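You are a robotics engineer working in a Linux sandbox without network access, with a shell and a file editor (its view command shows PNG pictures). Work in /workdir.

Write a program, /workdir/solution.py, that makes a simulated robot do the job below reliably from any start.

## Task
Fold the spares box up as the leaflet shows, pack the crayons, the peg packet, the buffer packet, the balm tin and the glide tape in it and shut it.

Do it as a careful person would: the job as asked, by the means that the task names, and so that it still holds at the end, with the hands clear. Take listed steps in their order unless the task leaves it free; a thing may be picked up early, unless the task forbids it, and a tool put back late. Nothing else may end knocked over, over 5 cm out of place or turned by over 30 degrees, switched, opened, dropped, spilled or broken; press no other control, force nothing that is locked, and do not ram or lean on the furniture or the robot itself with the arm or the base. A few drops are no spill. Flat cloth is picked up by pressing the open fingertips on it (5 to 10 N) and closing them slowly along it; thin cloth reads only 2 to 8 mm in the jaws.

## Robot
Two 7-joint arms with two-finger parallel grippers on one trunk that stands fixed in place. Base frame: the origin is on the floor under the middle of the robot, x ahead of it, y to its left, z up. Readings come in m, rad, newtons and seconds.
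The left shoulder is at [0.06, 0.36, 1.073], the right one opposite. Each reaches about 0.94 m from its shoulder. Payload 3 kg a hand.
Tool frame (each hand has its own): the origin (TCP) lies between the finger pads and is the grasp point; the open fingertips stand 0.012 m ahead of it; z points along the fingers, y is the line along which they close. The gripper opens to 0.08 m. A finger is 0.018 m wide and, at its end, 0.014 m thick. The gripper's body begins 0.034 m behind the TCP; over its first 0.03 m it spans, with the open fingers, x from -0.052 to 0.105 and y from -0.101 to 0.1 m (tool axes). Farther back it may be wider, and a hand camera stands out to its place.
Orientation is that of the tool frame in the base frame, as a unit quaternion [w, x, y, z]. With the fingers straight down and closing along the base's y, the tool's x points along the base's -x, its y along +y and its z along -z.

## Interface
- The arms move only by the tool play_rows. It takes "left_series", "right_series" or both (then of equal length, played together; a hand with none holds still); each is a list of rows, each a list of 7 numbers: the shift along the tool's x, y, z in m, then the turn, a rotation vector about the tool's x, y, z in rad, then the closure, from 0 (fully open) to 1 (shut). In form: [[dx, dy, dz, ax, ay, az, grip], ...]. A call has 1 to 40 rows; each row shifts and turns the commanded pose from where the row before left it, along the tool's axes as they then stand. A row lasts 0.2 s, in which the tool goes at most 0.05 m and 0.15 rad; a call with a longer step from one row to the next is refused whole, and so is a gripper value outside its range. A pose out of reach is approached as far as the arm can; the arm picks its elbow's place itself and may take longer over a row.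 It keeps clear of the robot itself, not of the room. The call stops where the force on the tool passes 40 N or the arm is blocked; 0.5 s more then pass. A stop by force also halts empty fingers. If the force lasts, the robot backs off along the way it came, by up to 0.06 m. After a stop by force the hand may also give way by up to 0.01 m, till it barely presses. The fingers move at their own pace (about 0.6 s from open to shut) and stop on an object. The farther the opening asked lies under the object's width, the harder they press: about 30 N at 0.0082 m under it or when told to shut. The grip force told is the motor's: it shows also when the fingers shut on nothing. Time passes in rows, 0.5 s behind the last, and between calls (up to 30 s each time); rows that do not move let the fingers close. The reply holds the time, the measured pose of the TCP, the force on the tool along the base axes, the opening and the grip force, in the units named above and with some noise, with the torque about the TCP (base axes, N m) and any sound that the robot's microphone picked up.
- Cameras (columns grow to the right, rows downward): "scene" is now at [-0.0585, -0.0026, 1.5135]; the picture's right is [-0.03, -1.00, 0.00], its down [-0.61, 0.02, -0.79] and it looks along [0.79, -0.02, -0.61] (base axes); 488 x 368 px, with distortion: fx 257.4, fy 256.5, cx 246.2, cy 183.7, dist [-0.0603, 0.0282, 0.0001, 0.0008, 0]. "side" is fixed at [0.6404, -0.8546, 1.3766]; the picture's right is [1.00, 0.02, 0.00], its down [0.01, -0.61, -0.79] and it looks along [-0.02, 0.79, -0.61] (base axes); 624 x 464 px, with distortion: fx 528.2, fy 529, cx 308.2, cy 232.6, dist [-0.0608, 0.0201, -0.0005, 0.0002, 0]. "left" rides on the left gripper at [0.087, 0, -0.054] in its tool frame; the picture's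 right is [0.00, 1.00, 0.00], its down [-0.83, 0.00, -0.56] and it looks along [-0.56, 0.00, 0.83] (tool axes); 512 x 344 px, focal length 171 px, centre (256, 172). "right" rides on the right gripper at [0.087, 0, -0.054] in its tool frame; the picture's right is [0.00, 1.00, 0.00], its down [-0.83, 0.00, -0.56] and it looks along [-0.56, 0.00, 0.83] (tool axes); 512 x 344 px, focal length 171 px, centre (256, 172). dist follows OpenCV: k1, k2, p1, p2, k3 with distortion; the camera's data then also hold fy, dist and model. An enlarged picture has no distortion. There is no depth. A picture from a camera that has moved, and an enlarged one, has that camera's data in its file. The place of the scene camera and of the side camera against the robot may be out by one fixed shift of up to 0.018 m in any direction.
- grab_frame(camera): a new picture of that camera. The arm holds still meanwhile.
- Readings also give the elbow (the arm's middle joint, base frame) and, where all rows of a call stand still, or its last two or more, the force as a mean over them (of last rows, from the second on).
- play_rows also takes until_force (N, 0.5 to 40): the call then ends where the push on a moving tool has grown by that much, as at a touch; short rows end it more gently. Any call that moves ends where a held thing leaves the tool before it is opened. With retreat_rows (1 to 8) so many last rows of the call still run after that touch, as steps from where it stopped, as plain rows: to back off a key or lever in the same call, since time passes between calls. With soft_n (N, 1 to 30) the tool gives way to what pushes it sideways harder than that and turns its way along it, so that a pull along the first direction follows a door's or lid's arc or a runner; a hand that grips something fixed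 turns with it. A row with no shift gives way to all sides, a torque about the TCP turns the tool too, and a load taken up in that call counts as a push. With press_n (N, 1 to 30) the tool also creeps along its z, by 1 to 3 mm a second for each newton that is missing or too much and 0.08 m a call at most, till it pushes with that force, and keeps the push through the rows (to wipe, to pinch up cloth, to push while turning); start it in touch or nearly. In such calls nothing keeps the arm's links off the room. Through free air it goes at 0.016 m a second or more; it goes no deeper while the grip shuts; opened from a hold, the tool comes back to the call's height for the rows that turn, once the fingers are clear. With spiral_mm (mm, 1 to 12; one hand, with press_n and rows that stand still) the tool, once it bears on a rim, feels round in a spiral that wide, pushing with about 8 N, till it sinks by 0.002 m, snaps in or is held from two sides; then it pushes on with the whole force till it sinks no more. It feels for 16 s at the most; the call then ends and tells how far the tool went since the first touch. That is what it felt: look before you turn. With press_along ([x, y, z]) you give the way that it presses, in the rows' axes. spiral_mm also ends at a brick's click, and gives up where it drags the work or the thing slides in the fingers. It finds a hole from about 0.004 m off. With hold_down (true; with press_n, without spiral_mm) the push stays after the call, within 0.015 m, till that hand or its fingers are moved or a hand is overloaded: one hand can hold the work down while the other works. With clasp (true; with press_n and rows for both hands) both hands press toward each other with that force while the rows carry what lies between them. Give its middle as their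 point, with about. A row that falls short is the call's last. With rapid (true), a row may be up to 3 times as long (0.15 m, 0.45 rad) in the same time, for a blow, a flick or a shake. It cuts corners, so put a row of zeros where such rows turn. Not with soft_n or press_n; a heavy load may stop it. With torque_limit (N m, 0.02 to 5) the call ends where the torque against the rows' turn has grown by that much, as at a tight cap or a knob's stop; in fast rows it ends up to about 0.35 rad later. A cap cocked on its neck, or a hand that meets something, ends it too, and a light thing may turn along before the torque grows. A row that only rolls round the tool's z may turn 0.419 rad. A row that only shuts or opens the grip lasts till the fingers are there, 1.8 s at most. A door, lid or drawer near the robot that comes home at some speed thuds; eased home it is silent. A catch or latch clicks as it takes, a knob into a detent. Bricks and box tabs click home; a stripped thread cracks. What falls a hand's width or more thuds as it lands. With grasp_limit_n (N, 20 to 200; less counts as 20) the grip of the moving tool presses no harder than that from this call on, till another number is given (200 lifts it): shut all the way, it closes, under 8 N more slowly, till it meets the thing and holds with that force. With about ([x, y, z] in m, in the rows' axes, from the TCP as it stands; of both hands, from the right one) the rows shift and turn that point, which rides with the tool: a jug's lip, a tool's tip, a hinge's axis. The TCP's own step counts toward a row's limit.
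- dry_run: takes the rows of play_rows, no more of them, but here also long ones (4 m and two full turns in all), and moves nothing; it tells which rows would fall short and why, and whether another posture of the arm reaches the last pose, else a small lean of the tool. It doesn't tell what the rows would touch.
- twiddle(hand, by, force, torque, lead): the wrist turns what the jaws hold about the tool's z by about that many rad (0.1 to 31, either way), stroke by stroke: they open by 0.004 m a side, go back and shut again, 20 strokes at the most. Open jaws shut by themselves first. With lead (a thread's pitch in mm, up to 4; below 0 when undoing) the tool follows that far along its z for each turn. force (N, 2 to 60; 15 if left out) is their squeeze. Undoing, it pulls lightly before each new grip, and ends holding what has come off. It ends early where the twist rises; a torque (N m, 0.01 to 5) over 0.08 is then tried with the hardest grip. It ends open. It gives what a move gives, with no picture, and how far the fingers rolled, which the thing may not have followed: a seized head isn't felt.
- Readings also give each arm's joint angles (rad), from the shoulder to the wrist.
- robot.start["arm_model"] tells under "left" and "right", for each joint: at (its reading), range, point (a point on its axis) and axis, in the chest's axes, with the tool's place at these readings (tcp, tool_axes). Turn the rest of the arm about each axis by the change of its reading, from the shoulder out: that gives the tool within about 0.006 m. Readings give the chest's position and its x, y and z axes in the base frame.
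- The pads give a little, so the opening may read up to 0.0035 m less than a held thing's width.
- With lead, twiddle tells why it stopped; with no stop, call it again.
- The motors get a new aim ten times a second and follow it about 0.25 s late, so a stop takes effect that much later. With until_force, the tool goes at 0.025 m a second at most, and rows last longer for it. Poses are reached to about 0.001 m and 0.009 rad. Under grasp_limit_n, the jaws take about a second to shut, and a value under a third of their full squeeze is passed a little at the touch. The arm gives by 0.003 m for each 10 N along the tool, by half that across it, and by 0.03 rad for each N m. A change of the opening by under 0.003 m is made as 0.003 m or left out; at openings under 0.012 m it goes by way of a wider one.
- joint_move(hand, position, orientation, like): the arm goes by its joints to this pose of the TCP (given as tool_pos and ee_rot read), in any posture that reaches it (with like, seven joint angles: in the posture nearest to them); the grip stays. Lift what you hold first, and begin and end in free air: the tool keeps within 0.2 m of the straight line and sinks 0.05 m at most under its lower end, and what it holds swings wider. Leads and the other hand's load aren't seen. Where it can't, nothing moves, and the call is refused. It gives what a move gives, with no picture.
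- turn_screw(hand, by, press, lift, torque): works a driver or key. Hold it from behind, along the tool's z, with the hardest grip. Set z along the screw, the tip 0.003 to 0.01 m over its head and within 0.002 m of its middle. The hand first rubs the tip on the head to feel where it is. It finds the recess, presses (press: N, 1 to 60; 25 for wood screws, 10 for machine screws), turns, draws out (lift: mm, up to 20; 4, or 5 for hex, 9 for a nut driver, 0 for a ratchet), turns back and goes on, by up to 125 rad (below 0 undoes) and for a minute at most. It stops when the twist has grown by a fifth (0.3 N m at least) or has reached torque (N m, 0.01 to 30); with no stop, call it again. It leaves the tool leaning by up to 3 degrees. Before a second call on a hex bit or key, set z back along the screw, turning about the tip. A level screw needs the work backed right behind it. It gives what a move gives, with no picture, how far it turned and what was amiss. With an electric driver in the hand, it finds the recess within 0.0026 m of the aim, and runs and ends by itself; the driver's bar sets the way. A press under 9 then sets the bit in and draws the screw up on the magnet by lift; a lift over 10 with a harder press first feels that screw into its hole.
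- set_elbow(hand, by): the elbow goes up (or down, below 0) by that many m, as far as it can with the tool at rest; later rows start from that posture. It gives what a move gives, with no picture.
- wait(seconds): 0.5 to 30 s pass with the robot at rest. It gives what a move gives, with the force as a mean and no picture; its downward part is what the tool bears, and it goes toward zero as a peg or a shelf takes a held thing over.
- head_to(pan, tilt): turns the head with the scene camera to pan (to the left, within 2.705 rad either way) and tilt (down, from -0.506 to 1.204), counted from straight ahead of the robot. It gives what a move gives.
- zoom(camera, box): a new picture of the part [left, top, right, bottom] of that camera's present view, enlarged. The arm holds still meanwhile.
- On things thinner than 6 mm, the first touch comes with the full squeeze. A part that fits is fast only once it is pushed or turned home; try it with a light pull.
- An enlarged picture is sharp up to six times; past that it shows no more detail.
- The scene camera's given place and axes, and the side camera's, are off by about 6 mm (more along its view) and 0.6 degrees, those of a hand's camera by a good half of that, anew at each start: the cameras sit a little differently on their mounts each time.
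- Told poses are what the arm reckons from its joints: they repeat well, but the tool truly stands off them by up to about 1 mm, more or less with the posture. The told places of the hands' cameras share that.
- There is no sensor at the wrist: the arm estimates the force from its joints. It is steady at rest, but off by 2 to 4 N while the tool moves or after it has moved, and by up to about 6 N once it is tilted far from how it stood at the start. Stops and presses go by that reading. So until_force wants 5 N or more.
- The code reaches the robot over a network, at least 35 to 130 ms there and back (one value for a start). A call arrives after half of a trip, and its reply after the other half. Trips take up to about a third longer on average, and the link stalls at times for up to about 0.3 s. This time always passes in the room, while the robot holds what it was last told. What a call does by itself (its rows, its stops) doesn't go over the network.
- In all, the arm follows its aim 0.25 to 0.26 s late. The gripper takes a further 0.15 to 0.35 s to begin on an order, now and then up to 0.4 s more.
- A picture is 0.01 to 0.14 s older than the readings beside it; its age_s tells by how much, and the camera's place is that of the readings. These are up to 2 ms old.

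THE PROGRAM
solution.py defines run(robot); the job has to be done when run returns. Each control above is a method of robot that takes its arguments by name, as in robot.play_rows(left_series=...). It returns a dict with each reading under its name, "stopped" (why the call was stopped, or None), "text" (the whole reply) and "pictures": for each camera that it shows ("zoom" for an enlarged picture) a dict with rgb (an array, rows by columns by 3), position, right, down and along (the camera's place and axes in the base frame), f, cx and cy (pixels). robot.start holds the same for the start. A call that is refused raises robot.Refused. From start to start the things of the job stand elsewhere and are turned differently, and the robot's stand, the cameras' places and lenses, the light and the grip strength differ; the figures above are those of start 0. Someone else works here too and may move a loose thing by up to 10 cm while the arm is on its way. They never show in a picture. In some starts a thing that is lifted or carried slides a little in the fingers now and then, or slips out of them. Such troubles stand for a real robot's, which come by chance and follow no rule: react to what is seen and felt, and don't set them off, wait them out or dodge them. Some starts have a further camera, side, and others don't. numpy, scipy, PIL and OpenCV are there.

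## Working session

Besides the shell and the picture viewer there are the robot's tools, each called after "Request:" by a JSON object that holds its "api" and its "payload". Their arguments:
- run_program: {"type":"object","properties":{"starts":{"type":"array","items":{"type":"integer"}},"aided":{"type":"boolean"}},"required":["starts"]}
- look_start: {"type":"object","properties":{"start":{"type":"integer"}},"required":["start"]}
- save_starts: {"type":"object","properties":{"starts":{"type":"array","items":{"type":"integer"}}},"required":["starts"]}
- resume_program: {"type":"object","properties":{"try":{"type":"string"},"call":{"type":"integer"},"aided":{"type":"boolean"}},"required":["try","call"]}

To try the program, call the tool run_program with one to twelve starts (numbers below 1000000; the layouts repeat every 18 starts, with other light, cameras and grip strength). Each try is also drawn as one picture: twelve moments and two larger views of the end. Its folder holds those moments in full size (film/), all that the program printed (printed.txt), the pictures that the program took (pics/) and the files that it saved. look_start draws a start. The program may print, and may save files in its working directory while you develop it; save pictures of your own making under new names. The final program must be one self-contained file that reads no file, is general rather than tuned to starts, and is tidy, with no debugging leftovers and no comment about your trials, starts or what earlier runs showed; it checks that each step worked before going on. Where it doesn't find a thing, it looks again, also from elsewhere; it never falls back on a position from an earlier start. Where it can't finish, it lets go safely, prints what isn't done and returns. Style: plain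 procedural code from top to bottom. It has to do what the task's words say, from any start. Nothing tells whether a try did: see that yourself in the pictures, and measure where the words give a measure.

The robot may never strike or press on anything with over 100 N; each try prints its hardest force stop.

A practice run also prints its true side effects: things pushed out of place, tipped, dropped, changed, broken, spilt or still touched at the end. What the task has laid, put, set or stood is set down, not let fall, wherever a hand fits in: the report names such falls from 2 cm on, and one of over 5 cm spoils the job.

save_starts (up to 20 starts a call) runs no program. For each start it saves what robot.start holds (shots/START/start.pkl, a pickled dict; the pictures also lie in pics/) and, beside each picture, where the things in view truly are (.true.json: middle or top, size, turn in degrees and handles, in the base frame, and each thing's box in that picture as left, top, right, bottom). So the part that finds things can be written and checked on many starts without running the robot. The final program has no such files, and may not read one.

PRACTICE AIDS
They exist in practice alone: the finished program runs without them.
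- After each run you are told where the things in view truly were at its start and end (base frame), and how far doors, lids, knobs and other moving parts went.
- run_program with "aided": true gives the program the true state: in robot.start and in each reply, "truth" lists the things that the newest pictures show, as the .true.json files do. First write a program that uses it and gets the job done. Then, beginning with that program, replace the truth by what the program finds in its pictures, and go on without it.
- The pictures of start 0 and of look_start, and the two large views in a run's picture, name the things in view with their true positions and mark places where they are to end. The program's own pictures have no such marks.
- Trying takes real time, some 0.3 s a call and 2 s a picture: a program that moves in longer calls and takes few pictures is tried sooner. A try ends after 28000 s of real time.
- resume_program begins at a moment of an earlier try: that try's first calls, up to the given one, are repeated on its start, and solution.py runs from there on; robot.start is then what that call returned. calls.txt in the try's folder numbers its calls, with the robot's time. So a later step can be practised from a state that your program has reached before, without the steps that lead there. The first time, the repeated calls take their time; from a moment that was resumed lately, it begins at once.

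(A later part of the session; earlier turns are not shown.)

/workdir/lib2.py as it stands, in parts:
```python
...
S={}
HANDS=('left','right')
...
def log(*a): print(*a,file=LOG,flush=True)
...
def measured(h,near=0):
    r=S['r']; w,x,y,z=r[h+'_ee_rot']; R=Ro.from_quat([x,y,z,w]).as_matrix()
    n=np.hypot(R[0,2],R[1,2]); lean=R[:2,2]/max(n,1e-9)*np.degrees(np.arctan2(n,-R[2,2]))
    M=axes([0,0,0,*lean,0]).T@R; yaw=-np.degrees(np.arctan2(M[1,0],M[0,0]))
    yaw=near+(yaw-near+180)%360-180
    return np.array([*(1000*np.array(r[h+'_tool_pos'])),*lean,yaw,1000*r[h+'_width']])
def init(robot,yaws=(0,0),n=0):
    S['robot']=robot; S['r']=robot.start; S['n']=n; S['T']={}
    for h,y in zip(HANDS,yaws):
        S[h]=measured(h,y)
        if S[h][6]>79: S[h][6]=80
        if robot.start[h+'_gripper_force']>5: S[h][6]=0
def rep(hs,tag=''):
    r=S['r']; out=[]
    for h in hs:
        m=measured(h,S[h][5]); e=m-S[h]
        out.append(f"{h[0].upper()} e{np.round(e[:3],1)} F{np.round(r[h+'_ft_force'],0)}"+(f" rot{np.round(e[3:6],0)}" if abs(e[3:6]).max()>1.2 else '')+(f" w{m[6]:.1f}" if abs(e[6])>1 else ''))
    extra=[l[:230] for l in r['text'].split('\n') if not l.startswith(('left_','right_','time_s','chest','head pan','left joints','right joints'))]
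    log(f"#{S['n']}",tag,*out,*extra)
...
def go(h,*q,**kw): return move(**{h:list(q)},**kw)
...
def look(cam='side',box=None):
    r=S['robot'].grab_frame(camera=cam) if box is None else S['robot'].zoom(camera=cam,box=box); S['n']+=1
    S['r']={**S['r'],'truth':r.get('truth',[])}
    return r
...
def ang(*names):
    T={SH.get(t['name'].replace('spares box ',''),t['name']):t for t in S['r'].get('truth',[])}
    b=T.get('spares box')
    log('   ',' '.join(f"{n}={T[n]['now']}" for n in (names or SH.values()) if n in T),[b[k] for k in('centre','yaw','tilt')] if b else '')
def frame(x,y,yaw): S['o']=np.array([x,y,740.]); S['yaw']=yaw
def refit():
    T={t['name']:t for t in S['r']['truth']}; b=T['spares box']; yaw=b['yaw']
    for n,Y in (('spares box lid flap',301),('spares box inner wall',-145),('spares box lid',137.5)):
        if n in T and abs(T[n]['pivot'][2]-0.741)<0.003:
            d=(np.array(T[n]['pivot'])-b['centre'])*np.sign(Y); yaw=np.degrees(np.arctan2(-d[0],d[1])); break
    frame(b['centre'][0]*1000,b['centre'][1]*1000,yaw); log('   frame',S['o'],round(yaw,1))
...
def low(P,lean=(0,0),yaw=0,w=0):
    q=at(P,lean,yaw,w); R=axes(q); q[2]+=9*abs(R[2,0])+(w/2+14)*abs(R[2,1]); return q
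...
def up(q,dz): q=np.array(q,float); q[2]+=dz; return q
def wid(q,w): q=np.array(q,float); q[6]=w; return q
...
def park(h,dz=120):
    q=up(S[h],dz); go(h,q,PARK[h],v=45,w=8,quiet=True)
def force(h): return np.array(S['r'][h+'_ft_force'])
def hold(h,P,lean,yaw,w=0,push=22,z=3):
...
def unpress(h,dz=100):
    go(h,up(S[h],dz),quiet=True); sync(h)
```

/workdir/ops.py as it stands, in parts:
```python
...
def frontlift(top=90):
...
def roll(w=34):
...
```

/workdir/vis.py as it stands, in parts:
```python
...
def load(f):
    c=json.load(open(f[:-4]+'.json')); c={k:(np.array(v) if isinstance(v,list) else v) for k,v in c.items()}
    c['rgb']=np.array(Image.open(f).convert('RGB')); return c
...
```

```bash
cd /workdir; ./L 200
```

```text
runs/029_start2
 frame [ 584. -125. 740.] 1.2
#61 hold F0[-2. 2. 2.] L e[ 2.8 -0.1 10.9] F[-3. 1. 22.]
#64 pinch R e[ 0.2 -0.7 0.3] F[2. 2. 3.] w2.9
 eFf=-12.7 [[0.584, -0.125, 0.742], 1.0, 0]
#65 ear 90 R e[ 0.1 -0.9 0.2] F[ 3. -2. 0.] w2.9
 sF=85.0 eFf=90.0 [[0.584, -0.125, 0.742], 1.0, 0]
#66 ear top R e[-0.2 -1.6 1. ] F[-5. -5. 2.] w3.1
 sF=83.2 eFf=145.6 [[0.585, -0.125, 0.742], 1.0, 0]
 sF=84.6 eFf=86.1 [[0.585, -0.125, 0.742], 1.0, 0]
#73 pinch R e[ 0.8 -0.9 1. ] F[-1. 2. 5.] w2.9
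 eNf=-12.9 [[0.585, -0.125, 0.742], 1.0, 0]
#74 ear 90 R e[ 0.6 -1.2 0.7] F[-1. -2. 2.] w2.9
 sN=85.2 eNf=90.0 [[0.585, -0.125, 0.742], 1.0, 0]
#75 ear top R e[ 1.1 -1.7 1.4] F[ 5. -2. 3.] w2.9
 sN=83.9 eNf=146.3 [[0.585, -0.125, 0.742], 1.0, 0]
 sN=84.8 eNf=86.3 [[0.584, -0.125, 0.742], 1.0, 0]
 frame [ 584. -125. 740.] 1.2
#85 hold F0[1. 2. 5.] R e[ 2.4 -0. 9.7] F[ 1. 2. 27.]
#88 pinch L e[-0.5 0.7 0.9] F[-1. 1. 3.] w2.9
 sN=84.9 eNf=86.3 eFf=86.1 eNb=-12.6 [[0.584, -0.125, 0.742], 1.0, 0]
#89 ear 90 L e[ 0.8 -1. 1.8] F[ 2. -0. 0.] w2.9
 sN=84.6 eNf=86.3 eFf=86.1 eNb=89.8 [[0.583, -0.125, 0.742], 1.0, 0]
#90 ear top L e[-0.1 -3. 1.9] F[ 2. -4. 0.] w2.9
 sN=84.2 sF=84.6 eNf=86.3 eFf=86.1 eNb=147.6 [[0.583, -0.125, 0.742], 1.0, 0]
 sN=84.1 eNf=86.3 eFf=86.1 eNb=86.3 [[0.583, -0.125, 0.742], 1.0, 0]
#97 pinch L e[-0.4 -0.2 0.6] F[-2. -0. 1.] w2.9
 sF=84.8 eNf=86.3 eFf=86.1 eFb=-13.5 [[0.583, -0.125, 0.742], 1.0, 0]
#98 ear 90 L e[-1.4 -0.8 0.4] F[-2. 0. 1.] w2.9
 sF=84.9 eNf=86.3 eFf=86.1 eNb=86.3 eFb=89.8 [[0.583, -0.125, 0.742], 1.0, 0]
#99 ear top L e[-1.6 -1. 1. ] F[-4. 2. 2.] w2.9
 sF=83.7 eNf=86.3 eFf=86.1 eNb=86.3 eFb=146.3 [[0.583, -0.125, 0.741], 1.0, 0]
 sF=84.2 eNf=86.3 eFf=86.1 eNb=86.3 eFb=85.5 [[0.584, -0.125, 0.742], 1.0, 0]
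 frame [ 583. -125. 740.] 1.1
 sN=84.1 eNf=86.3 eFf=86.1 h1=-0.0 h2=-0.1 h3=0.1 h5=0.0 flap=0.0 wN=0.0 [[0.583, -0.125, 0.742], 1.0, 0]
```

```bash
cd /workdir; tail -2 runs/029_start2/calls.txt; cat lib2.py ops.py > solution.py; cat >> solution.py <<'E'
def run(robot):
    init(robot,(0,0),107); frame(583.5,-125,1.1)
    hold('left',(-10,35),(0,0),0,60)
    frontlift()
    unpress('left',100); refit()
    hold('left',(0,122),(0,-35),90,70)
    roll()
    park('right'); look('side',[150,150,450,370]); ang()
E
```

```text
106 290.2 s play_rows
107 290.3 s zoom
```

Request:
{"api": "resume_program", "payload": {"try": "029_start2", "call": 107, "aided": true}}

```text
start 2: the program crashed; ended at 344 s after 25 calls; force stops 1, the hardest at 47 N; side effects: spares box inner is still touched; spares box back is still touched; picture: runs/030_start2/film.png
truly, at the start (base frame, m): spares box middle [0.697, -0.125, 0.741], turned 2.0 degrees; crayons middle [0.639, 0.299, 0.749], turned 6.0 degrees; spares box inside top [0.697, -0.123, 0.743], turned 2.0 degrees; peg packet middle [0.811, 0.279, 0.75], turned -116.0 degrees; buffer packet middle [0.607, -0.393, 0.749], turned -69.0 degrees; balm tin middle [0.718, -0.372, 0.75], turned -72.0 degrees; glide tape middle [0.816, -0.428, 0.749], turned -102.0 degrees; spares box lid flap middle [0.688, 0.197, 0.741], turned to 0.0 degrees (shut 90.0, open 0.0); spares box lid middle [0.691, 0.094, 0.741], turned to 0.0 degrees (shut 90.0, open 0.0); spares box left lid wing middle [0.579, 0.094, 0.741], turned to 0.0 degrees (shut 90.0, open 0.0); spares box right lid wing middle [0.802, 0.101, 0.741], turned to 0.0 degrees (shut 90.0, open 0.0); spares box left front ear middle [0.578, -0.241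, 0.741], turned to -0.0 degrees (shut 90.0, open 0.0); spares box back wall middle [0.694, -0.013, 0.741], turned to -0.0 degrees (shut 90.0, open 0.0); spares box left back ear middle [0.572, -0.017, 0.741], turned to 0.0 degrees (shut 90.0, open 0.0); spares box right back ear middle [0.816, -0.01, 0.741], turned to 0.0 degrees (shut 90.0, open 0.0); spares box inner wall middle [0.702, -0.294, 0.741], turned to -0.0 degrees (shut 90.0, open 0.0)
truly, at the end (base frame, m): spares box middle [0.585, -0.124, 0.741], turned 1.0 degrees; crayons middle [0.639, 0.299, 0.749], turned 6.0 degrees; spares box inside top [0.585, -0.122, 0.743], turned 1.0 degrees; peg packet middle [0.811, 0.279, 0.75], turned -116.0 degrees; buffer packet middle [0.607, -0.393, 0.749], turned -69.0 degrees; balm tin middle [0.718, -0.372, 0.75], turned -72.0 degrees; glide tape middle [0.816, -0.428, 0.749], turned -102.0 degrees; spares box wall top middle [0.587, -0.206, 0.794], turned to 63.5 degrees (shut 90.0, open 0.0); spares box back wall middle [0.582, -0.011, 0.741], turned to -0.0 degrees (shut 90.0, open 0.0); spares box inner wall middle [0.586, -0.178, 0.796], turned to 23.9 degrees (shut 90.0, open 0.0); spares box front wall middle [0.587, -0.21, 0.767], turned to 91.0 degrees (shut 90.0, open 0.0); spares box left front ear middle [0.517, -0.204, 0.77], turned to 98.3 degrees (shut 90.0, open 0.0); spares box right front ear middle [0.657, -0.201, 0.77], turned to 98.3 degrees (shut 90.0, open 0.0); spares box right back ear middle [0.653, -0.036, 0.77], turned to 85.5 degrees (shut 90.0, open 0.0); spares box left back ear middle [0.512, -0.04, 0.77], turned to 86.3 degrees (shut 90.0, open 0.0); spares box lid middle [0.579, 0.096, 0.741], turned to 0.0 degrees (shut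 90.0, open 0.0)
truly, parts that move: spares box lid flap turns from 90 (shut) to 0 (open) degrees: 0 at the start, 0 to 0 on the way, 0 at the end; spares box lid turns from 90 (shut) to 0 (open) degrees: 0 at the start, 0 to 0.2 on the way, 0 at the end; spares box left lid wing turns from 90 (shut) to 0 (open) degrees: 0 at the start, 0 to 0 on the way, 0 at the end; spares box right lid wing turns from 90 (shut) to 0 (open) degrees: 0 at the start, 0 to 21.2 on the way, 21.2 at the end; spares box left front ear turns from 90 (shut) to 0 (open) degrees: -0 at the start, -12.9 to 146.3 on the way, 98.3 at the end; spares box back wall turns from 90 (shut) to 0 (open) degrees: -0 at the start, -0.1 to 1.4 on the way, -0 at the end; spares box left back ear turns from 90 (shut) to 0 (open) degrees: 0 at the start, -12.6 to 147.6 on the way, 86.3 at the end; spares box right back ear turns from 90 (shut) to 0 (open) degrees: 0 at the start, -15.2 to 146.3 on the way, 85.5 at the end
stopped
```

```bash
cd /workdir; ./L 200
```

```text
runs/030_start2
#112 hold F0[-0. 0. 2.] L e[ 4.5 -1.9 13.3] F[-2. 1. 23.]
#115 front top R e[-2.2 -0.6 -0.3] F[ 0. -0. 3.]
 h1=84.9 h2=6.4 h3=5.6 sN=84.0 sF=84.2 eNf=88.8 [[0.584, -0.125, 0.741], 1.0, 0]
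 h1=46.1 h3=1.4 sN=84.0 sF=84.2 eNf=86.7 eFf=86.3 [[0.584, -0.125, 0.741], 1.0, 0]
 frame [ 583. -124. 740.] 1.0
#124 hold F0[0. 1. 2.] L e[ 2.6 -1. 10.5] F[-2. 0. 24.]
#126 roll 85 R e[-1.5 0. 0.2] F[-1. -2. 4.]
 h1=82.4 h2=2.8 h3=2.2 eNf=88.4 eFf=88.4 [[0.583, -0.125, 0.743], 1.0, 1]
#127 roll 110 R e[-1.2 -0.8 0.4] F[-2. -3. 2.]
 h1=90.6 h2=10.0 h3=8.0 eNf=90.7 eFf=90.7 [[0.583, -0.125, 0.744], 1.0, 1]
#128 roll 135 R e[-1.2 -1. 0.4] F[ 1. -4. 4.]
 h1=91.8 h2=30.6 h3=12.6 eNf=105.5 eFf=106.1 [[0.583, -0.124, 0.743], 1.0, 1]
#129 roll 155 R e[-1. -2.1 1.1] F[ 1. -4. 4.]
 h1=91.8 h2=50.5 h3=12.4 eNf=105.5 eFf=106.8 [[0.583, -0.124, 0.742], 1.0, 1]
#130 roll 175 R e[-1.1 -1.9 4.4] F[-2. -4. 13.]
 h1=91.9 h2=65.8 h3=13.2 eNf=106.6 eFf=108.2 [[0.583, -0.124, 0.741], 1.0, 0]
#131 down 42 R e[-0.8 -4.5 8.9] F[ -6. -12. 25.]
 h1=91.8 h2=62.0 h3=25.8 eNf=106.5 eFf=107.9 [[0.583, -0.124, 0.741], 1.0, 0]
#132 down 30 R e[ 0.9 -5.2 23.2] F[ 1. -2. 4.] rot[0. 4. 0.] stops so far: 1, the hardest at 47 N stopped in row 3 (r hand): the force on the tool passed its limit at 47 N (the readings are from after
```

```bash
cd /workdir; python3 -c "
import json
for t in json.load(open('shots/2/pics/000_side.true.json')) if True else []:
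    print(t)
" | cut -c1-330; ls runs/030_start2/film
```

```text
time_s
things
00_144s.png
01_154s.png
02_173s.png
03_184s.png
04_209s.png
05_220s.png
06_248s.png
07_262s.png
08_294s.png
09_310s.png
10_344s.png
11_344s.png
```

View /workdir/runs/030_start2/film.png

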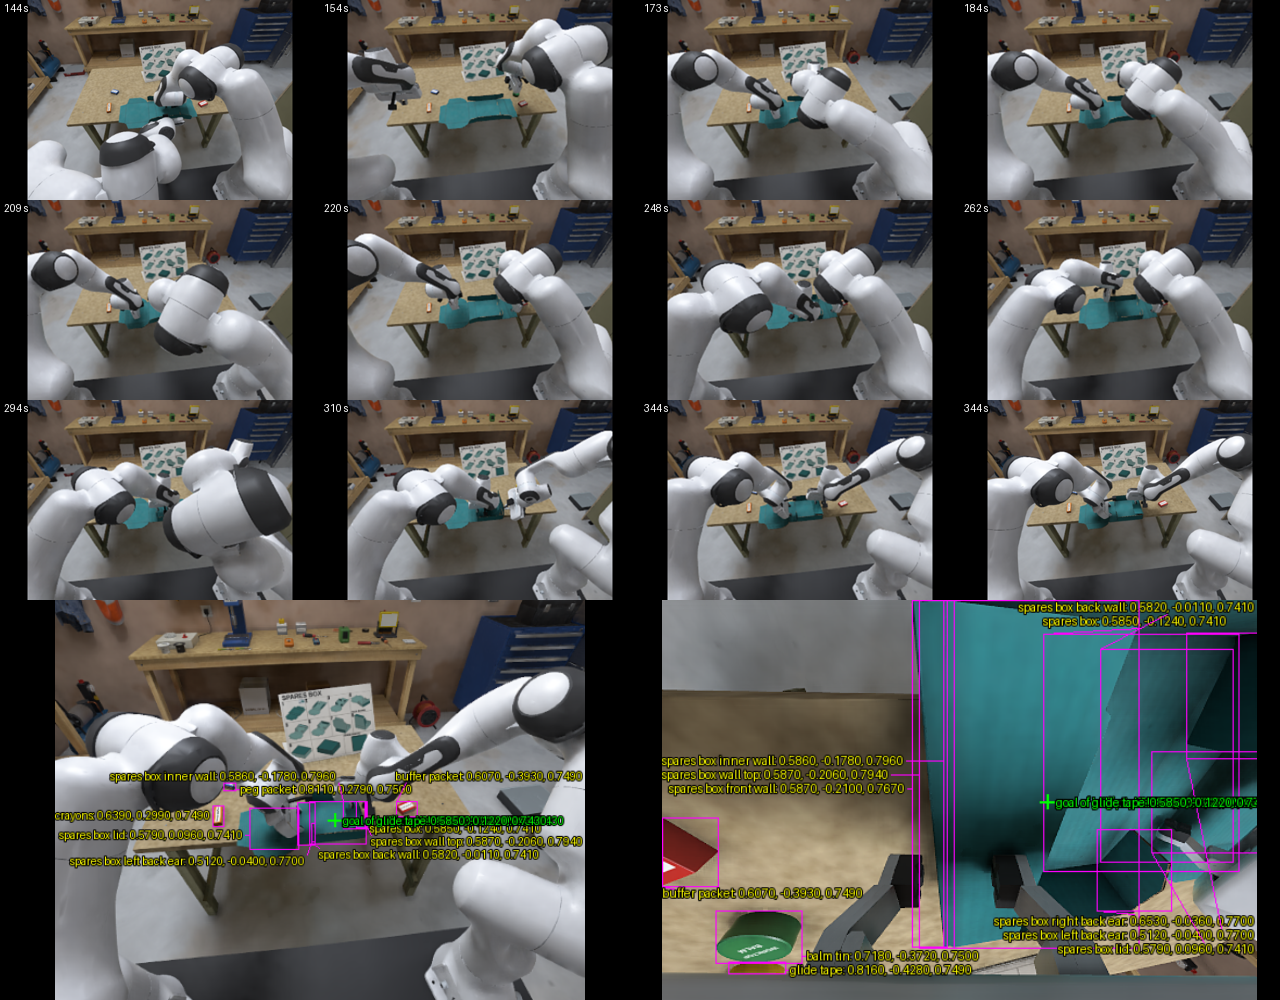

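```bash
cd /workdir; python3 -c "
import json
for t in json.load(open('shots/2/pics/000_side.true.json'))['things']:
    if 'box' in t['name']: print({k:v for k,v in t.items() if k not in('box',)})
" | cut -c1-360; ls runs/029_start2/pics | tail -5
```

```text
{'name': 'spares box', 'centre': [0.697, -0.125, 0.741], 'size': [0.193, 0.173, 0.003], 'yaw': 2.0, 'tilt': 0, 'foot_top_z': [0.74, 0.743]}
{'name': 'spares box inside', 'top': [0.697, -0.123, 0.743], 'size': [0.166, 0.136], 'yaw': 2.0}
{'name': 'spares box lid flap', 'centre': [0.688, 0.197, 0.741], 'handles': [[0.688, 0.211, 0.741]], 'moves': 'turns', 'axis': [1.0, 0.03, 0.0], 'pivot': [0.688, 0.176, 0.741], 'now': 0.0, 'shut_open': [90.0, 0.0]}
{'name': 'spares box lid', 'centre': [0.691, 0.094, 0.741], 'moves': 'turns', 'axis': [1.0, 0.03, 0.0], 'pivot': [0.693, 0.013, 0.741], 'now': 0.0, 'shut_open': [90.0, 0.0]}
{'name': 'spares box left lid wing', 'centre': [0.579, 0.094, 0.741], 'handles': [[0.563, 0.106, 0.741]], 'moves': 'turns', 'axis': [-0.03, 1.0, 0.0], 'pivot': [0.599, 0.092, 0.741], 'now': 0.0, 'shut_open': [90.0, 0.0]}
{'name': 'spares box right lid wing', 'centre': [0.802, 0.101, 0.741], 'handles': [[0.817, 0.113, 0.741]], 'moves': 'turns', 'axis': [0.03, -1.0, 0.0], 'pivot': [0.783, 0.097, 0.741], 'now': 0.0, 'shut_open': [90.0, 0.0]}
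{'name': 'spares box left front ear', 'centre': [0.578, -0.241, 0.741], 'handles': [[0.589, -0.263, 0.741]], 'moves': 'turns', 'axis': [-1.0, -0.03, 0.0], 'pivot': [0.577, -0.211, 0.741], 'now': -0.0, 'shut_open': [90.0, 0.0]}
{'name': 'spares box back wall', 'centre': [0.694, -0.013, 0.741], 'moves': 'turns', 'axis': [1.0, 0.03, 0.0], 'pivot': [0.695, -0.038, 0.741], 'now': -0.0, 'shut_open': [90.0, 0.0]}
{'name': 'spares box left back ear', 'centre': [0.572, -0.017, 0.741], 'handles': [[0.581, 0.006, 0.741]], 'moves': 'turns', 'axis': [1.0, 0.03, 0.0], 'pivot': [0.572, -0.045, 0.741], 'now': 0.0, 'shut_open': [90.0, 0.0]}
{'name': 'spares box right back ear', 'centre': [0.816, -0.01, 0.741], 'handles': [[0.811, 0.012, 0.741]], 'moves': 'turns', 'axis': [1.0, 0.03, 0.0], 'pivot': [0.817, -0.038, 0.741], 'now': 0.0, 'shut_open': [90.0, 0.0]}
{'name': 'spares box inner wall', 'centre': [0.702, -0.294, 0.741], 'handles': [[0.702, -0.312, 0.741]], 'moves': 'turns', 'axis': [-1.0, -0.03, 0.0], 'pivot': [0.701, -0.269, 0.741], 'now': -0.0, 'shut_open': [90.0, 0.0]}
076_scene.json
076_scene.png
137_zoom.json
137_zoom.png
```

View /workdir/runs/029_start2/pics/137_zoom.png

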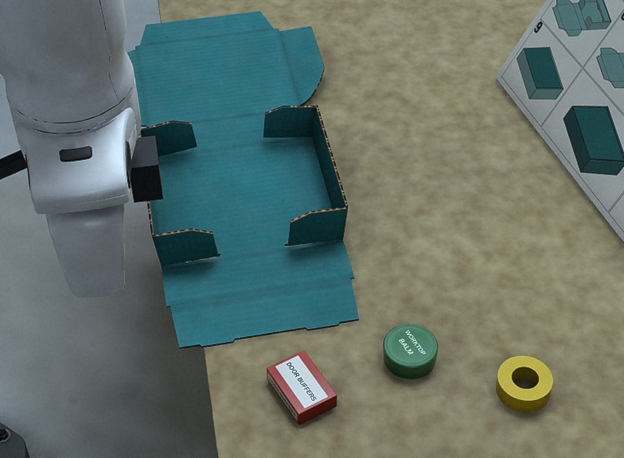

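```bash
cd /workdir; cat lib2.py ops.py > solution.py; cat >> solution.py <<'E'
def run(robot):
    init(robot,(0,90),119); frame(583.5,-124.5,1.0); log(S['left'],S['right'])
    h='left'; lean=(0,-10)
    go(h,low([0,87,130],lean,-90,80),low([0,87,60],lean,-90,80),v=30,quiet=True); look('left')
    for z in (52,48,44,40,37):
        go(h,low([0,87,z],lean,-90,80),v=3,tag=f'z{z}'); ang(*A)
        if force(h)[2]>18: break
    look('left')
    roll()
    park('right'); look('side',[150,150,450,370]); ang()
E
```

```text
(no output)
```

Request:
{"api": "resume_program", "payload": {"try": "030_start2", "call": 119, "aided": true}}

```text
start 2: the program ran to its end; ended at 363 s after 27 calls; force stops 0; side effects: none; picture: runs/031_start2/film.png
truly, at the start (base frame, m): spares box middle [0.697, -0.125, 0.741], turned 2.0 degrees; crayons middle [0.639, 0.299, 0.749], turned 6.0 degrees; spares box inside top [0.697, -0.123, 0.743], turned 2.0 degrees; peg packet middle [0.811, 0.279, 0.75], turned -116.0 degrees; buffer packet middle [0.607, -0.393, 0.749], turned -69.0 degrees; balm tin middle [0.718, -0.372, 0.75], turned -72.0 degrees; glide tape middle [0.816, -0.428, 0.749], turned -102.0 degrees; spares box lid flap middle [0.688, 0.197, 0.741], turned to 0.0 degrees (shut 90.0, open 0.0); spares box lid middle [0.691, 0.094, 0.741], turned to 0.0 degrees (shut 90.0, open 0.0); spares box left lid wing middle [0.579, 0.094, 0.741], turned to 0.0 degrees (shut 90.0, open 0.0); spares box right lid wing middle [0.802, 0.101, 0.741], turned to 0.0 degrees (shut 90.0, open 0.0); spares box left front ear middle [0.578, -0.241, 0.741], turned to -0.0 degrees (shut 90.0, open 0.0); spares box back wall middle [0.694, -0.013, 0.741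], turned to -0.0 degrees (shut 90.0, open 0.0); spares box left back ear middle [0.572, -0.017, 0.741], turned to 0.0 degrees (shut 90.0, open 0.0); spares box right back ear middle [0.816, -0.01, 0.741], turned to 0.0 degrees (shut 90.0, open 0.0); spares box inner wall middle [0.702, -0.294, 0.741], turned to -0.0 degrees (shut 90.0, open 0.0)
truly, at the end (base frame, m): spares box middle [0.584, -0.133, 0.741], turned 1.0 degrees; crayons middle [0.639, 0.299, 0.749], turned 6.0 degrees; spares box inside top [0.584, -0.132, 0.743], turned 1.0 degrees; peg packet middle [0.811, 0.279, 0.75], turned -116.0 degrees; buffer packet middle [0.607, -0.393, 0.749], turned -69.0 degrees; balm tin middle [0.718, -0.372, 0.75], turned -72.0 degrees; glide tape middle [0.816, -0.428, 0.749], turned -102.0 degrees; spares box back wall middle [0.582, -0.021, 0.742], turned to 0.1 degrees (shut 90.0, open 0.0); spares box right back ear middle [0.651, -0.047, 0.768], turned to 86.0 degrees (shut 90.0, open 0.0); spares box left back ear middle [0.513, -0.05, 0.769], turned to 87.5 degrees (shut 90.0, open 0.0); spares box lid middle [0.58, 0.086, 0.742], turned to -0.1 degrees (shut 90.0, open 0.0); spares box right side middle [0.682, -0.131, 0.767], turned to 87.9 degrees (shut 90.0, open 0.0); spares box left side middle [0.486, -0.135, 0.767], turned to 86.8 degrees (shut 90.0, open 0.0); spares box right lid wing middle [0.69, 0.091, 0.749], turned to 21.2 degrees (shut 90.0, open 0.0); spares box left lid wing middle [0.468, 0.087, 0.742], turned to 0.0 degrees (shut 90.0, open 0.0); spares box inner wall middle [0.586, -0.228, 0.799], turned to 60.3 degrees (shut 90.0, open 0.0)
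truly, parts that move: spares box lid flap turns from 90 (shut) to 0 (open) degrees: 0 at the start, 0 to 0 on the way, 0 at the end; spares box lid turns from 90 (shut) to 0 (open) degrees: 0 at the start, -0.1 to 2.5 on the way, -0.1 at the end; spares box left lid wing turns from 90 (shut) to 0 (open) degrees: 0 at the start, 0 to 0 on the way, 0 at the end; spares box right lid wing turns from 90 (shut) to 0 (open) degrees: 0 at the start, 0 to 21.2 on the way, 21.2 at the end; spares box left front ear turns from 90 (shut) to 0 (open) degrees: -0 at the start, -0 to 95.7 on the way, 87.8 at the end; spares box back wall turns from 90 (shut) to 0 (open) degrees: -0 at the start, -0 to 2.4 on the way, 0.1 at the end; spares box left back ear turns from 90 (shut) to 0 (open) degrees: 0 at the start, 0 to 93.7 on the way, 87.5 at the end; spares box right back ear turns from 90 (shut) to 0 (open) degrees: 0 at the start, 0 to 95.4 on the way, 86 at the end
```

```bash
cd /workdir; ./L 200
```

```text
runs/031_start2
[571.6 -87.5 842.5 -0.231 0.112 1.375 60.1 ] [ 488.5 -337.4 887.8 19.02 40.29 90.963 0. ]
#122 z52 L e[ 0.3 0.8 -0.3] F[-0. 0. 1.]
 sN=84.0 sF=84.2 eNf=86.7 eNb=86.3 eFb=85.5 [[0.583, -0.124, 0.742], 1.0, 0]
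#123 z48 L e[0.2 0.4 1.4] F[-1. 0. 4.]
 sN=84.3 sF=84.7 eNf=86.7 eNb=86.4 eFb=85.6 [[0.583, -0.125, 0.741], 1.0, 0]
#124 z44 L e[1.1 0.1 4.2] F[-2. 2. 8.]
 sN=85.6 sF=84.7 eNf=86.7 eNb=86.7 eFb=85.7 [[0.583, -0.125, 0.741], 1.0, 0]
#125 z40 L e[ 1.5 -0.4 6.7] F[-4. 3. 15.] w78.5
 sN=86.9 sF=84.9 eNf=86.7 eNb=87.4 eFb=86.2 [[0.583, -0.125, 0.741], 1.0, 0]
#126 z37 L e[ 2. -0.9 9. ] F[-4. 4. 19.] w78.1
 sN=87.8 sF=85.0 eNf=86.7 eNb=88.1 eFb=86.6 [[0.583, -0.125, 0.741], 1.0, 0]
#129 roll 85 R e[-0.6 0.1 0.7] F[ 0. -0. 0.]
 h1=82.6 h2=2.9 h3=2.2 sF=85.2 eNf=88.9 eFf=88.6 [[0.584, -0.125, 0.742], 1.0, 1]
#130 roll 110 R e[-0.7 -0.2 1.3] F[ 0. -4. 2.]
 h1=90.5 h2=10.4 h3=8.4 sF=85.2 eNf=90.1 eFf=90.4 [[0.584, -0.125, 0.743], 1.0, 1]
#131 roll 135 R e[-0.5 -1. 1. ] F[ 1. -4. 4.]
 h1=90.6 h2=31.9 h3=12.8 sF=85.2 eNf=91.5 eFf=91.7 [[0.584, -0.125, 0.743], 1.0, 1]
#132 roll 155 R e[-0.3 -1.2 1.8] F[ 1. -4. 4.]
 h1=90.7 h2=51.1 h3=12.4 sF=85.2 eNf=94.1 eFf=93.7 [[0.584, -0.125, 0.742], 1.0, 0]
#133 roll 175 R e[-0.6 -0.3 3.2] F[ 0. -3. 7.]
 h1=90.7 h2=70.7 h3=12.5 sN=87.3 eNf=95.7 eFf=96.6 [[0.584, -0.125, 0.741], 1.0, 0]
#134 down 42 R e[ 0.3 -1.1 5.3] F[-2. -5. 12.]
 h1=90.8 h2=75.0 h3=20.2 sN=87.3 eNf=95.7 eFf=97.0 [[0.584, -0.124, 0.741], 1.0, 0]
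#135 down 30 R e[0. 1. 3.7] F[ 0. -1. 10.]
 h1=90.6 h2=72.1 h3=54.7 sN=87.4 eNf=93.8 eFf=93.8 [[0.584, -0.124, 0.741], 1.0, 0]
#136 down 18 R e[0.3 0.4 2.4] F[-1. -0. 8.]
 h1=89.7 h2=71.9 h3=73.0 sN=87.6 eNf=91.7 eFf=91.7 [[0.584, -0.124, 0.741], 1.0, 0]
#137 squeeze 28 R e[0.1 0.6 2.1] F[-0. 0. 2.] stopped in row 3 (r hand): the held thing l the tool; the commanded pose is now the measured one
 h1=89.2 h2=71.9 h3=80.6 sN=88.6 eNf=89.6 eFf=89.6 [[0.584, -0.124, 0.741], 1.0, 0]
#138 squeeze 22 R e[0.5 0.2 1. ] F[-0. 2. 2.] stopped in row 4 (r hand): the held thing l the tool; the commanded pose is now the measured one
 h1=89.0 h2=75.8 h3=86.8 sN=88.3 eNf=89.5 eFf=90.0 [[0.585, -0.124, 0.742], 1.0, 0]
#139 squeeze 16 R e[0.3 0.6 0.6] F[-0. 5. 5.]
 h1=88.9 h2=77.5 h3=91.4 sN=88.6 eNf=89.5 eFf=89.5 [[0.584, -0.124, 0.741], 1.0, 0]
#140 squeeze 12 R e[0.2 0.3 0.9] F[0. 5. 5.] w14.1
 h1=89.5 h2=72.5 h3=99.3 sN=88.8 eNf=89.6 eFf=89.6 [[0.584, -0.126, 0.741], 1.0, 0]
#141 squeeze 8 R e[ 0. -0.8 0.8] F[-2. 3. 5.] w9.9
 h1=89.9 h2=69.4 h3=109.3 sN=88.8 eNf=89.6 eFf=89.6 [[0.584, -0.127, 0.741], 1.0, 0]
#142 squeeze 4 R e[-0.3 0.3 0.6] F[-0. 4. 3.] w9.2
 h1=90.0 h2=69.5 h3=110.5 sN=88.8 eNf=89.6 eFf=89.6 [[0.584, -0.127, 0.742], 1.0, 0]
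 eNf=87.8 eFf=87.6 eNb=93.7 eFb=95.4 h1=67.9 h2=43.7 h3=66.8 h4=2.4 h5=2.5 [[0.584, -0.133, 0.786], 1.0, 11]
 sN=86.8 sF=87.9 eNb=87.5 eFb=86.0 h3=60.3 h4=0.1 h5=-0.1 wN=0.0 wF=21.2 [[0.584, -0.133, 0.741], 1.0, 0]
```

```bash
cd /workdir; cat lib2.py ops.py > solution.py; cat >> solution.py <<'E'
def run(robot):
    init(robot,(-90,0),139); frame(584,-124.5,1.0); log(S['left'],S['right']); rep(HANDS)
    h='right'; S[h][6]=16
    def Q(dz,w,dy=0): q=q0.copy(); q[2]+=dz; q[6]=w; q[1]+=dy; return q
    q0=S[h].copy()
    for dz,w,dy in ((-2,13,-1.5),(-4,10,-3),(-6,10,-3),(-8,10,-3),(-10,10,-3),(-12,10,-3)):
        go(h,Q(dz,w,dy),Q(dz,w,dy),Q(dz,w,dy),v=3,tag=f'{dz} {w}'); ang(*N)
        if 'click' in S['r']['text']: break
    go(h,wid(S[h],30),wid(S[h],30),wid(S[h],30)); ang(*N); look('right')
E
```

```text
(no output)
```

Request:
{"api": "resume_program", "payload": {"try": "031_start2", "call": 139, "aided": true}}

```text
start 2: the program ran to its end; ended at 364 s after 8 calls; force stops 0; side effects: spares box front is still touched; spares box inner is still touched; spares box roll is still touched; picture: runs/032_start2/film.png
truly, at the start (base frame, m): spares box middle [0.697, -0.125, 0.741], turned 2.0 degrees; crayons middle [0.639, 0.299, 0.749], turned 6.0 degrees; spares box inside top [0.697, -0.123, 0.743], turned 2.0 degrees; peg packet middle [0.811, 0.279, 0.75], turned -116.0 degrees; buffer packet middle [0.607, -0.393, 0.749], turned -69.0 degrees; balm tin middle [0.718, -0.372, 0.75], turned -72.0 degrees; glide tape middle [0.816, -0.428, 0.749], turned -102.0 degrees; spares box lid flap middle [0.688, 0.197, 0.741], turned to 0.0 degrees (shut 90.0, open 0.0); spares box lid middle [0.691, 0.094, 0.741], turned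 to 0.0 degrees (shut 90.0, open 0.0); spares box left lid wing middle [0.579, 0.094, 0.741], turned to 0.0 degrees (shut 90.0, open 0.0); spares box right lid wing middle [0.802, 0.101, 0.741], turned to 0.0 degrees (shut 90.0, open 0.0); spares box left front ear middle [0.578, -0.241, 0.741], turned to -0.0 degrees (shut 90.0, open 0.0); spares box back wall middle [0.694, -0.013, 0.741], turned to -0.0 degrees (shut 90.0, open 0.0); spares box left back ear middle [0.572, -0.017, 0.741], turned to 0.0 degrees (shut 90.0, open 0.0); spares box right back ear middle [0.816, -0.01, 0.741], turned to 0.0 degrees (shut 90.0, open 0.0); spares box inner wall middle [0.702, -0.294, 0.741], turned to -0.0 degrees (shut 90.0, open 0.0)
truly, at the end (base frame, m): spares box middle [0.584, -0.134, 0.742], turned 1.0 degrees; crayons middle [0.639, 0.299, 0.749], turned 6.0 degrees; spares box inside top [0.584, -0.133, 0.743], turned 1.0 degrees; peg packet middle [0.811, 0.279, 0.75], turned -116.0 degrees; buffer packet middle [0.607, -0.393, 0.749], turned -69.0 degrees; balm tin middle [0.718, -0.372, 0.75], turned -72.0 degrees; glide tape middle [0.816, -0.428, 0.749], turned -102.0 degrees; spares box inner wall middle [0.586, -0.205, 0.773], turned to 90.9 degrees (shut 90.0, open 0.0); spares box front wall middle [0.586, -0.222, 0.767], turned to 87.6 degrees (shut 90.0, open 0.0); spares box wall top middle [0.586, -0.22, 0.794], turned to 63.8 degrees (shut 90.0, open 0.0); spares box back wall middle [0.582, -0.022, 0.742], turned to -0.0 degrees (shut 90.0, open 0.0); spares box right front ear middle [0.653, -0.216, 0.767], turned to 89.4 degrees (shut 90.0, open 0.0); spares box right back ear middle [0.651, -0.047, 0.767], turned to 83.8 degrees (shut 90.0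, open 0.0); spares box left back ear middle [0.514, -0.05, 0.768], turned to 85.5 degrees (shut 90.0, open 0.0); spares box left side middle [0.487, -0.136, 0.767], turned to 89.0 degrees (shut 90.0, open 0.0); spares box right side middle [0.681, -0.132, 0.767], turned to 89.3 degrees (shut 90.0, open 0.0)
truly, parts that move: spares box lid flap turns from 90 (shut) to 0 (open) degrees: 0 at the start, 0 to 0 on the way, 0 at the end; spares box lid turns from 90 (shut) to 0 (open) degrees: 0 at the start, 0 to 0 on the way, -0 at the end; spares box left lid wing turns from 90 (shut) to 0 (open) degrees: 0 at the start, 0 to 0 on the way, 0 at the end; spares box right lid wing turns from 90 (shut) to 0 (open) degrees: 0 at the start, 0 to 0 on the way, 0 at the end; spares box left front ear turns from 90 (shut) to 0 (open) degrees: -0 at the start, -0 to 95.7 on the way, 89.4 at the end; spares box back wall turns from 90 (shut) to 0 (open) degrees: -0 at the start, -0 to 1.1 on the way, -0 at the end; spares box left back ear turns from 90 (shut) to 0 (open) degrees: 0 at the start, 0 to 89.3 on the way, 85.5 at the end; spares box right back ear turns from 90 (shut) to 0 (open) degrees: 0 at the start, 0 to 88.4 on the way, 83.8 at the end
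```

```bash
cd /workdir; ./L 250
```

```text
runs/032_start2
[583.8 -36.6 801.8 0.82 -10.462 -89.023 80. ] [ 585.1 -204.3 770.7 0.111 0.345 1.146 16.7 ]
#139 L e[0. 0. 0.] F[0. 1. 2.] R e[0. 0. 0.] F[-0. 5. 5.]
#140 -2 13 R e[-0.1 0.5 1.9] F[-1. 6. 9.] w15.3
 h1=89.2 h2=74.8 h3=95.7 sN=88.8 eNf=89.6 eFf=89.6 [[0.584, -0.125, 0.741], 1.0, 0]
#141 -4 10 R e[ 0.2 -0.4 1.4] F[-0. 4. 8.] w11.2
 h1=89.7 h2=69.8 h3=107.1 sN=89.0 eNf=89.6 eFf=89.6 [[0.584, -0.125, 0.741], 1.0, 0]
#142 -6 10 R e[ 0.4 -0.7 1.7] F[-0. 2. 8.] w11.3
 h1=89.7 h2=69.8 h3=107.2 sN=89.0 eNf=89.6 eFf=89.6 [[0.584, -0.126, 0.741], 1.0, 0]
#143 -8 10 R e[ 0.6 -0.5 1.8] F[0. 1. 8.] w11.3
 h1=89.7 h2=69.7 h3=107.4 sN=89.1 eNf=89.6 eFf=89.6 [[0.584, -0.126, 0.741], 1.0, 0]
#144 -10 10 R e[ 0.3 -0.9 1.5] F[1. 1. 8.] w11.2
 h1=89.8 h2=69.7 h3=107.6 sN=89.1 eNf=89.6 eFf=89.6 [[0.584, -0.126, 0.741], 1.0, 0]
#145 -12 10 R e[ 0.3 -0.9 3.5] F[-1. 0. 12.] w11.2
 h1=89.8 h2=69.7 h3=107.6 sN=89.1 eNf=89.6 eFf=89.6 [[0.584, -0.126, 0.741], 1.0, 0]
#146 R e[-0.1 -0.8 4.2] F[0. 2. 3.]
 h1=87.6 h2=63.8 h3=90.9 sN=89.0 eNf=89.4 eFf=89.4 [[0.584, -0.134, 0.742], 1.0, 0]
```

```bash
cd /workdir; cat lib2.py ops.py > solution.py; cat >> solution.py <<'E'
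def run(robot):
    init(robot,(-90,0),145); frame(584,-126,1.0); log(S['left'],S['right']); rep(HANDS)
    h='right'; S[h][6]=10
    def Q(dz,w,dy=0): q=q0.copy(); q[2]+=dz; q[6]=w; q[1]+=dy; return q
    q0=S[h].copy()
    for dz,w,dy in ((-4,10,0),(-6,10,0),(-8,10,0),(-10,10,0),(-10,6,0),(-10,0,0)):
        go(h,Q(dz,w,dy),Q(dz,w,dy),Q(dz,w,dy),v=3,tag=f'{dz} {w}'); ang(*N); log(measured(h)[2]-752)
        if 'click' in S['r']['text']: break
    go(h,up(S[h],8)); go(h,wid(S[h],30),wid(S[h],30),wid(S[h],30)); ang(*N); look('right')
E
```

```text
(no output)
```

Request:
{"api": "resume_program", "payload": {"try": "032_start2", "call": 145, "aided": true}}

```text
start 2: the program ran to its end; ended at 374 s after 9 calls; force stops 0; side effects: spares box front is still touched; spares box inner is still touched; spares box roll is still touched; picture: runs/033_start2/film.png
truly, at the start (base frame, m): spares box middle [0.697, -0.125, 0.741], turned 2.0 degrees; crayons middle [0.639, 0.299, 0.749], turned 6.0 degrees; spares box inside top [0.697, -0.123, 0.743], turned 2.0 degrees; peg packet middle [0.811, 0.279, 0.75], turned -116.0 degrees; buffer packet middle [0.607, -0.393, 0.749], turned -69.0 degrees; balm tin middle [0.718, -0.372, 0.75], turned -72.0 degrees; glide tape middle [0.816, -0.428, 0.749], turned -102.0 degrees; spares box lid flap middle [0.688, 0.197, 0.741], turned to 0.0 degrees (shut 90.0, open 0.0); spares box lid middle [0.691, 0.094, 0.741], turned to 0.0 degrees (shut 90.0, open 0.0); spares box left lid wing middle [0.579, 0.094, 0.741], turned to 0.0 degrees (shut 90.0, open 0.0); spares box right lid wing middle [0.802, 0.101, 0.741], turned to 0.0 degrees (shut 90.0, open 0.0); spares box left front ear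 middle [0.578, -0.241, 0.741], turned to -0.0 degrees (shut 90.0, open 0.0); spares box back wall middle [0.694, -0.013, 0.741], turned to -0.0 degrees (shut 90.0, open 0.0); spares box left back ear middle [0.572, -0.017, 0.741], turned to 0.0 degrees (shut 90.0, open 0.0); spares box right back ear middle [0.816, -0.01, 0.741], turned to 0.0 degrees (shut 90.0, open 0.0); spares box inner wall middle [0.702, -0.294, 0.741], turned to -0.0 degrees (shut 90.0, open 0.0)
truly, at the end (base frame, m): spares box middle [0.585, -0.135, 0.742], turned 1.0 degrees; crayons middle [0.639, 0.299, 0.749], turned 6.0 degrees; spares box inside top [0.585, -0.133, 0.743], turned 1.0 degrees; peg packet middle [0.811, 0.279, 0.75], turned -116.0 degrees; buffer packet middle [0.607, -0.393, 0.749], turned -69.0 degrees; balm tin middle [0.718, -0.372, 0.75], turned -72.0 degrees; glide tape middle [0.816, -0.428, 0.749], turned -102.0 degrees; spares box inner wall middle [0.586, -0.206, 0.773], turned to 93.2 degrees (shut 90.0, open 0.0); spares box front wall middle [0.586, -0.223, 0.767], turned to 87.7 degrees (shut 90.0, open 0.0); spares box wall top middle [0.586, -0.221, 0.794], turned to 62.0 degrees (shut 90.0, open 0.0); spares box back wall middle [0.583, -0.023, 0.742], turned to -0.0 degrees (shut 90.0, open 0.0); spares box right back ear middle [0.652, -0.048, 0.767], turned to 84.3 degrees (shut 90.0, open 0.0); spares box left back ear middle [0.515, -0.051, 0.768], turned to 86.3 degrees (shut 90.0, open 0.0); spares box right side middle [0.681, -0.133, 0.767], turned to 89.2 degrees (shut 90.0, open 0.0); spares box left side middle [0.488, -0.136, 0.767], turned to 88.9 degrees (shut 90.0, open 0.0); spares box lid middle [0.581, 0.084, 0.741], turned to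 0.0 degrees (shut 90.0, open 0.0)
truly, parts that move: spares box lid flap turns from 90 (shut) to 0 (open) degrees: 0 at the start, 0 to 0 on the way, 0 at the end; spares box lid turns from 90 (shut) to 0 (open) degrees: 0 at the start, 0 to 0 on the way, 0 at the end; spares box left lid wing turns from 90 (shut) to 0 (open) degrees: 0 at the start, 0 to 0 on the way, 0 at the end; spares box right lid wing turns from 90 (shut) to 0 (open) degrees: 0 at the start, 0 to 0 on the way, 0 at the end; spares box left front ear turns from 90 (shut) to 0 (open) degrees: -0 at the start, -0 to -0 on the way, -0 at the end; spares box back wall turns from 90 (shut) to 0 (open) degrees: -0 at the start, -0 to -0 on the way, -0 at the end; spares box left back ear turns from 90 (shut) to 0 (open) degrees: 0 at the start, 0 to 87.4 on the way, 86.3 at the end; spares box right back ear turns from 90 (shut) to 0 (open) degrees: 0 at the start, 0 to 86.5 on the way, 84.3 at the end
```

```bash
cd /workdir; ./L 250
```

```text
runs/033_start2
[583.7 -36.6 801.5 0.82 -10.462 -89.023 80. ] [ 585.3 -208.1 762.2 0.229 0.002 1.031 11.2 ]
#145 L e[0. 0. 0.] F[1. 1. 1.] R e[0. 0. 0.] F[-1. 0. 12.]
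#146 -4 10 R e[0.2 0. 3.9] F[-2. -1. 21.] w11.2
 h1=89.8 h2=69.8 h3=107.6 sN=88.9 sF=89.6 [[0.584, -0.126, 0.741], 1.0, 0]
10.100000000000023
#147 -6 10 R e[0.3 0. 5.9] F[-4. -2. 26.] w11.2
 h1=89.8 h2=69.9 h3=107.5 sN=88.8 sF=89.5 [[0.584, -0.126, 0.741], 1.0, 0]
10.100000000000023
#148 -8 10 R e[0.3 0.1 7.8] F[-5. -3. 32.] w11.3
 h1=89.8 h2=70.0 h3=107.5 sN=88.7 sF=89.5 [[0.584, -0.126, 0.741], 1.0, 0]
10.0
#149 -10 10 R e[0.4 0.1 9.8] F[-7. -4. 38.] w11.3
 h1=89.8 h2=70.0 h3=107.5 sN=88.6 sF=89.5 [[0.584, -0.126, 0.741], 1.0, 0]
10.0
#150 -10 6 R e[0.6 0.1 9.9] F[-6. -4. 34.] w10.9
 h1=89.8 h2=70.0 h3=107.6 sN=88.6 sF=89.5 [[0.584, -0.126, 0.741], 1.0, 0]
10.100000000000023
#151 -10 0 R e[0.9 0. 9.9] F[-5. -4. 38.] w10.6
 h1=89.8 h2=70.0 h3=107.8 sN=88.6 sF=89.5 [[0.584, -0.126, 0.741], 1.0, 0]
10.100000000000023
#152 R e[ 0.9 -0.1 2. ] F[-0. -1. 18.] w10.4
#153 R e[ 0.9 -0.9 2.9] F[0. 2. 4.]
 h1=87.7 h2=62.0 h3=93.2 sN=88.9 sF=89.2 [[0.585, -0.135, 0.742], 1.0, 0]
```

```bash
cd /workdir; cat lib2.py ops.py > solution.py; cat >> solution.py <<'E'
def run(robot):
    init(robot,(-90,0),142); frame(584,-126,1.0); log(S['left'],S['right']); rep(HANDS)
    h='right'; S[h][6]=4
    def Q(dz,w,dy=0): q=q0.copy(); q[2]+=dz; q[6]=w; q[1]+=dy; return q
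    q0=S[h].copy()
    for dz,w,dy in ((-3,4,0),(-6,4,0),(-9,4,0),(-12,4,0),(-15,4,0),(-15,9,0),(-15,11,0)):
        go(h,Q(dz,w,dy),Q(dz,w,dy),Q(dz,w,dy),v=3,tag=f'{dz} {w}'); ang(*N); log(round(measured(h)[2]-752,1),S['r']['right_gripper_force'])
        if 'click' in S['r']['text']: break
    go(h,up(S[h],8)); go(h,wid(S[h],30),wid(S[h],30),wid(S[h],30)); ang(*N); look('right')
E
```

```text
(no output)
```

Request:
{"api": "resume_program", "payload": {"try": "031_start2", "call": 142, "aided": true}}

```text
start 2: the program ran to its end; ended at 369 s after 10 calls; force stops 0; side effects: spares box right back ear is still touched; spares box left back ear is still touched; picture: runs/034_start2/film.png
truly, at the start (base frame, m): spares box middle [0.697, -0.125, 0.741], turned 2.0 degrees; crayons middle [0.639, 0.299, 0.749], turned 6.0 degrees; spares box inside top [0.697, -0.123, 0.743], turned 2.0 degrees; peg packet middle [0.811, 0.279, 0.75], turned -116.0 degrees; buffer packet middle [0.607, -0.393, 0.749], turned -69.0 degrees; balm tin middle [0.718, -0.372, 0.75], turned -72.0 degrees; glide tape middle [0.816, -0.428, 0.749], turned -102.0 degrees; spares box lid flap middle [0.688, 0.197, 0.741], turned to 0.0 degrees (shut 90.0, open 0.0); spares box lid middle [0.691, 0.094, 0.741], turned to 0.0 degrees (shut 90.0, open 0.0); spares box left lid wing middle [0.579, 0.094, 0.741], turned to 0.0 degrees (shut 90.0, open 0.0); spares box right lid wing middle [0.802, 0.101, 0.741], turned to 0.0 degrees (shut 90.0, open 0.0); spares box left front ear middle [0.578, -0.241, 0.741], turned to -0.0 degrees (shut 90.0, open 0.0); spares box back wall middle [0.694, -0.013, 0.741], turned to -0.0 degrees (shut 90.0, open 0.0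); spares box left back ear middle [0.572, -0.017, 0.741], turned to 0.0 degrees (shut 90.0, open 0.0); spares box right back ear middle [0.816, -0.01, 0.741], turned to 0.0 degrees (shut 90.0, open 0.0); spares box inner wall middle [0.702, -0.294, 0.741], turned to -0.0 degrees (shut 90.0, open 0.0)
truly, at the end (base frame, m): spares box middle [0.584, -0.128, 0.741], turned 1.0 degrees; crayons middle [0.639, 0.299, 0.749], turned 6.0 degrees; spares box inside top [0.584, -0.126, 0.743], turned 1.0 degrees; peg packet middle [0.811, 0.279, 0.75], turned -116.0 degrees; buffer packet middle [0.607, -0.393, 0.749], turned -69.0 degrees; balm tin middle [0.718, -0.372, 0.75], turned -72.0 degrees; glide tape middle [0.816, -0.428, 0.749], turned -102.0 degrees; spares box front wall middle [0.585, -0.215, 0.767], turned to 89.7 degrees (shut 90.0, open 0.0); spares box inner wall middle [0.585, -0.208, 0.769], turned to 105.9 degrees (shut 90.0, open 0.0); spares box wall top middle [0.585, -0.211, 0.794], turned to 73.0 degrees (shut 90.0, open 0.0); spares box back wall middle [0.583, -0.016, 0.742], turned to 0.0 degrees (shut 90.0, open 0.0); spares box right back ear middle [0.651, -0.04, 0.767], turned to 83.2 degrees (shut 90.0, open 0.0); spares box left back ear middle [0.514, -0.043, 0.768], turned to 85.5 degrees (shut 90.0, open 0.0); spares box left side middle [0.487, -0.129, 0.767], turned to 89.0 degrees (shut 90.0, open 0.0); spares box right side middle [0.681, -0.126, 0.767], turned to 89.5 degrees (shut 90.0, open 0.0); spares box lid middle [0.581, 0.091, 0.742], turned to -0.0 degrees (shut 90.0, open 0.0)
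truly, parts that move: spares box lid flap turns from 90 (shut) to 0 (open) degrees: 0 at the start, 0 to 0 on the way, 0 at the end; spares box lid turns from 90 (shut) to 0 (open) degrees: 0 at the start, 0 to 0 on the way, -0 at the end; spares box left lid wing turns from 90 (shut) to 0 (open) degrees: 0 at the start, 0 to 0 on the way, 0 at the end; spares box right lid wing turns from 90 (shut) to 0 (open) degrees: 0 at the start, 0 to 0 on the way, 0 at the end; spares box left front ear turns from 90 (shut) to 0 (open) degrees: -0 at the start, -0 to -0 on the way, -0 at the end; spares box back wall turns from 90 (shut) to 0 (open) degrees: -0 at the start, -0 to -0 on the way, 0 at the end; spares box left back ear turns from 90 (shut) to 0 (open) degrees: 0 at the start, 0 to 87.4 on the way, 85.5 at the end; spares box right back ear turns from 90 (shut) to 0 (open) degrees: 0 at the start, 0 to 86.5 on the way, 83.2 at the end
```

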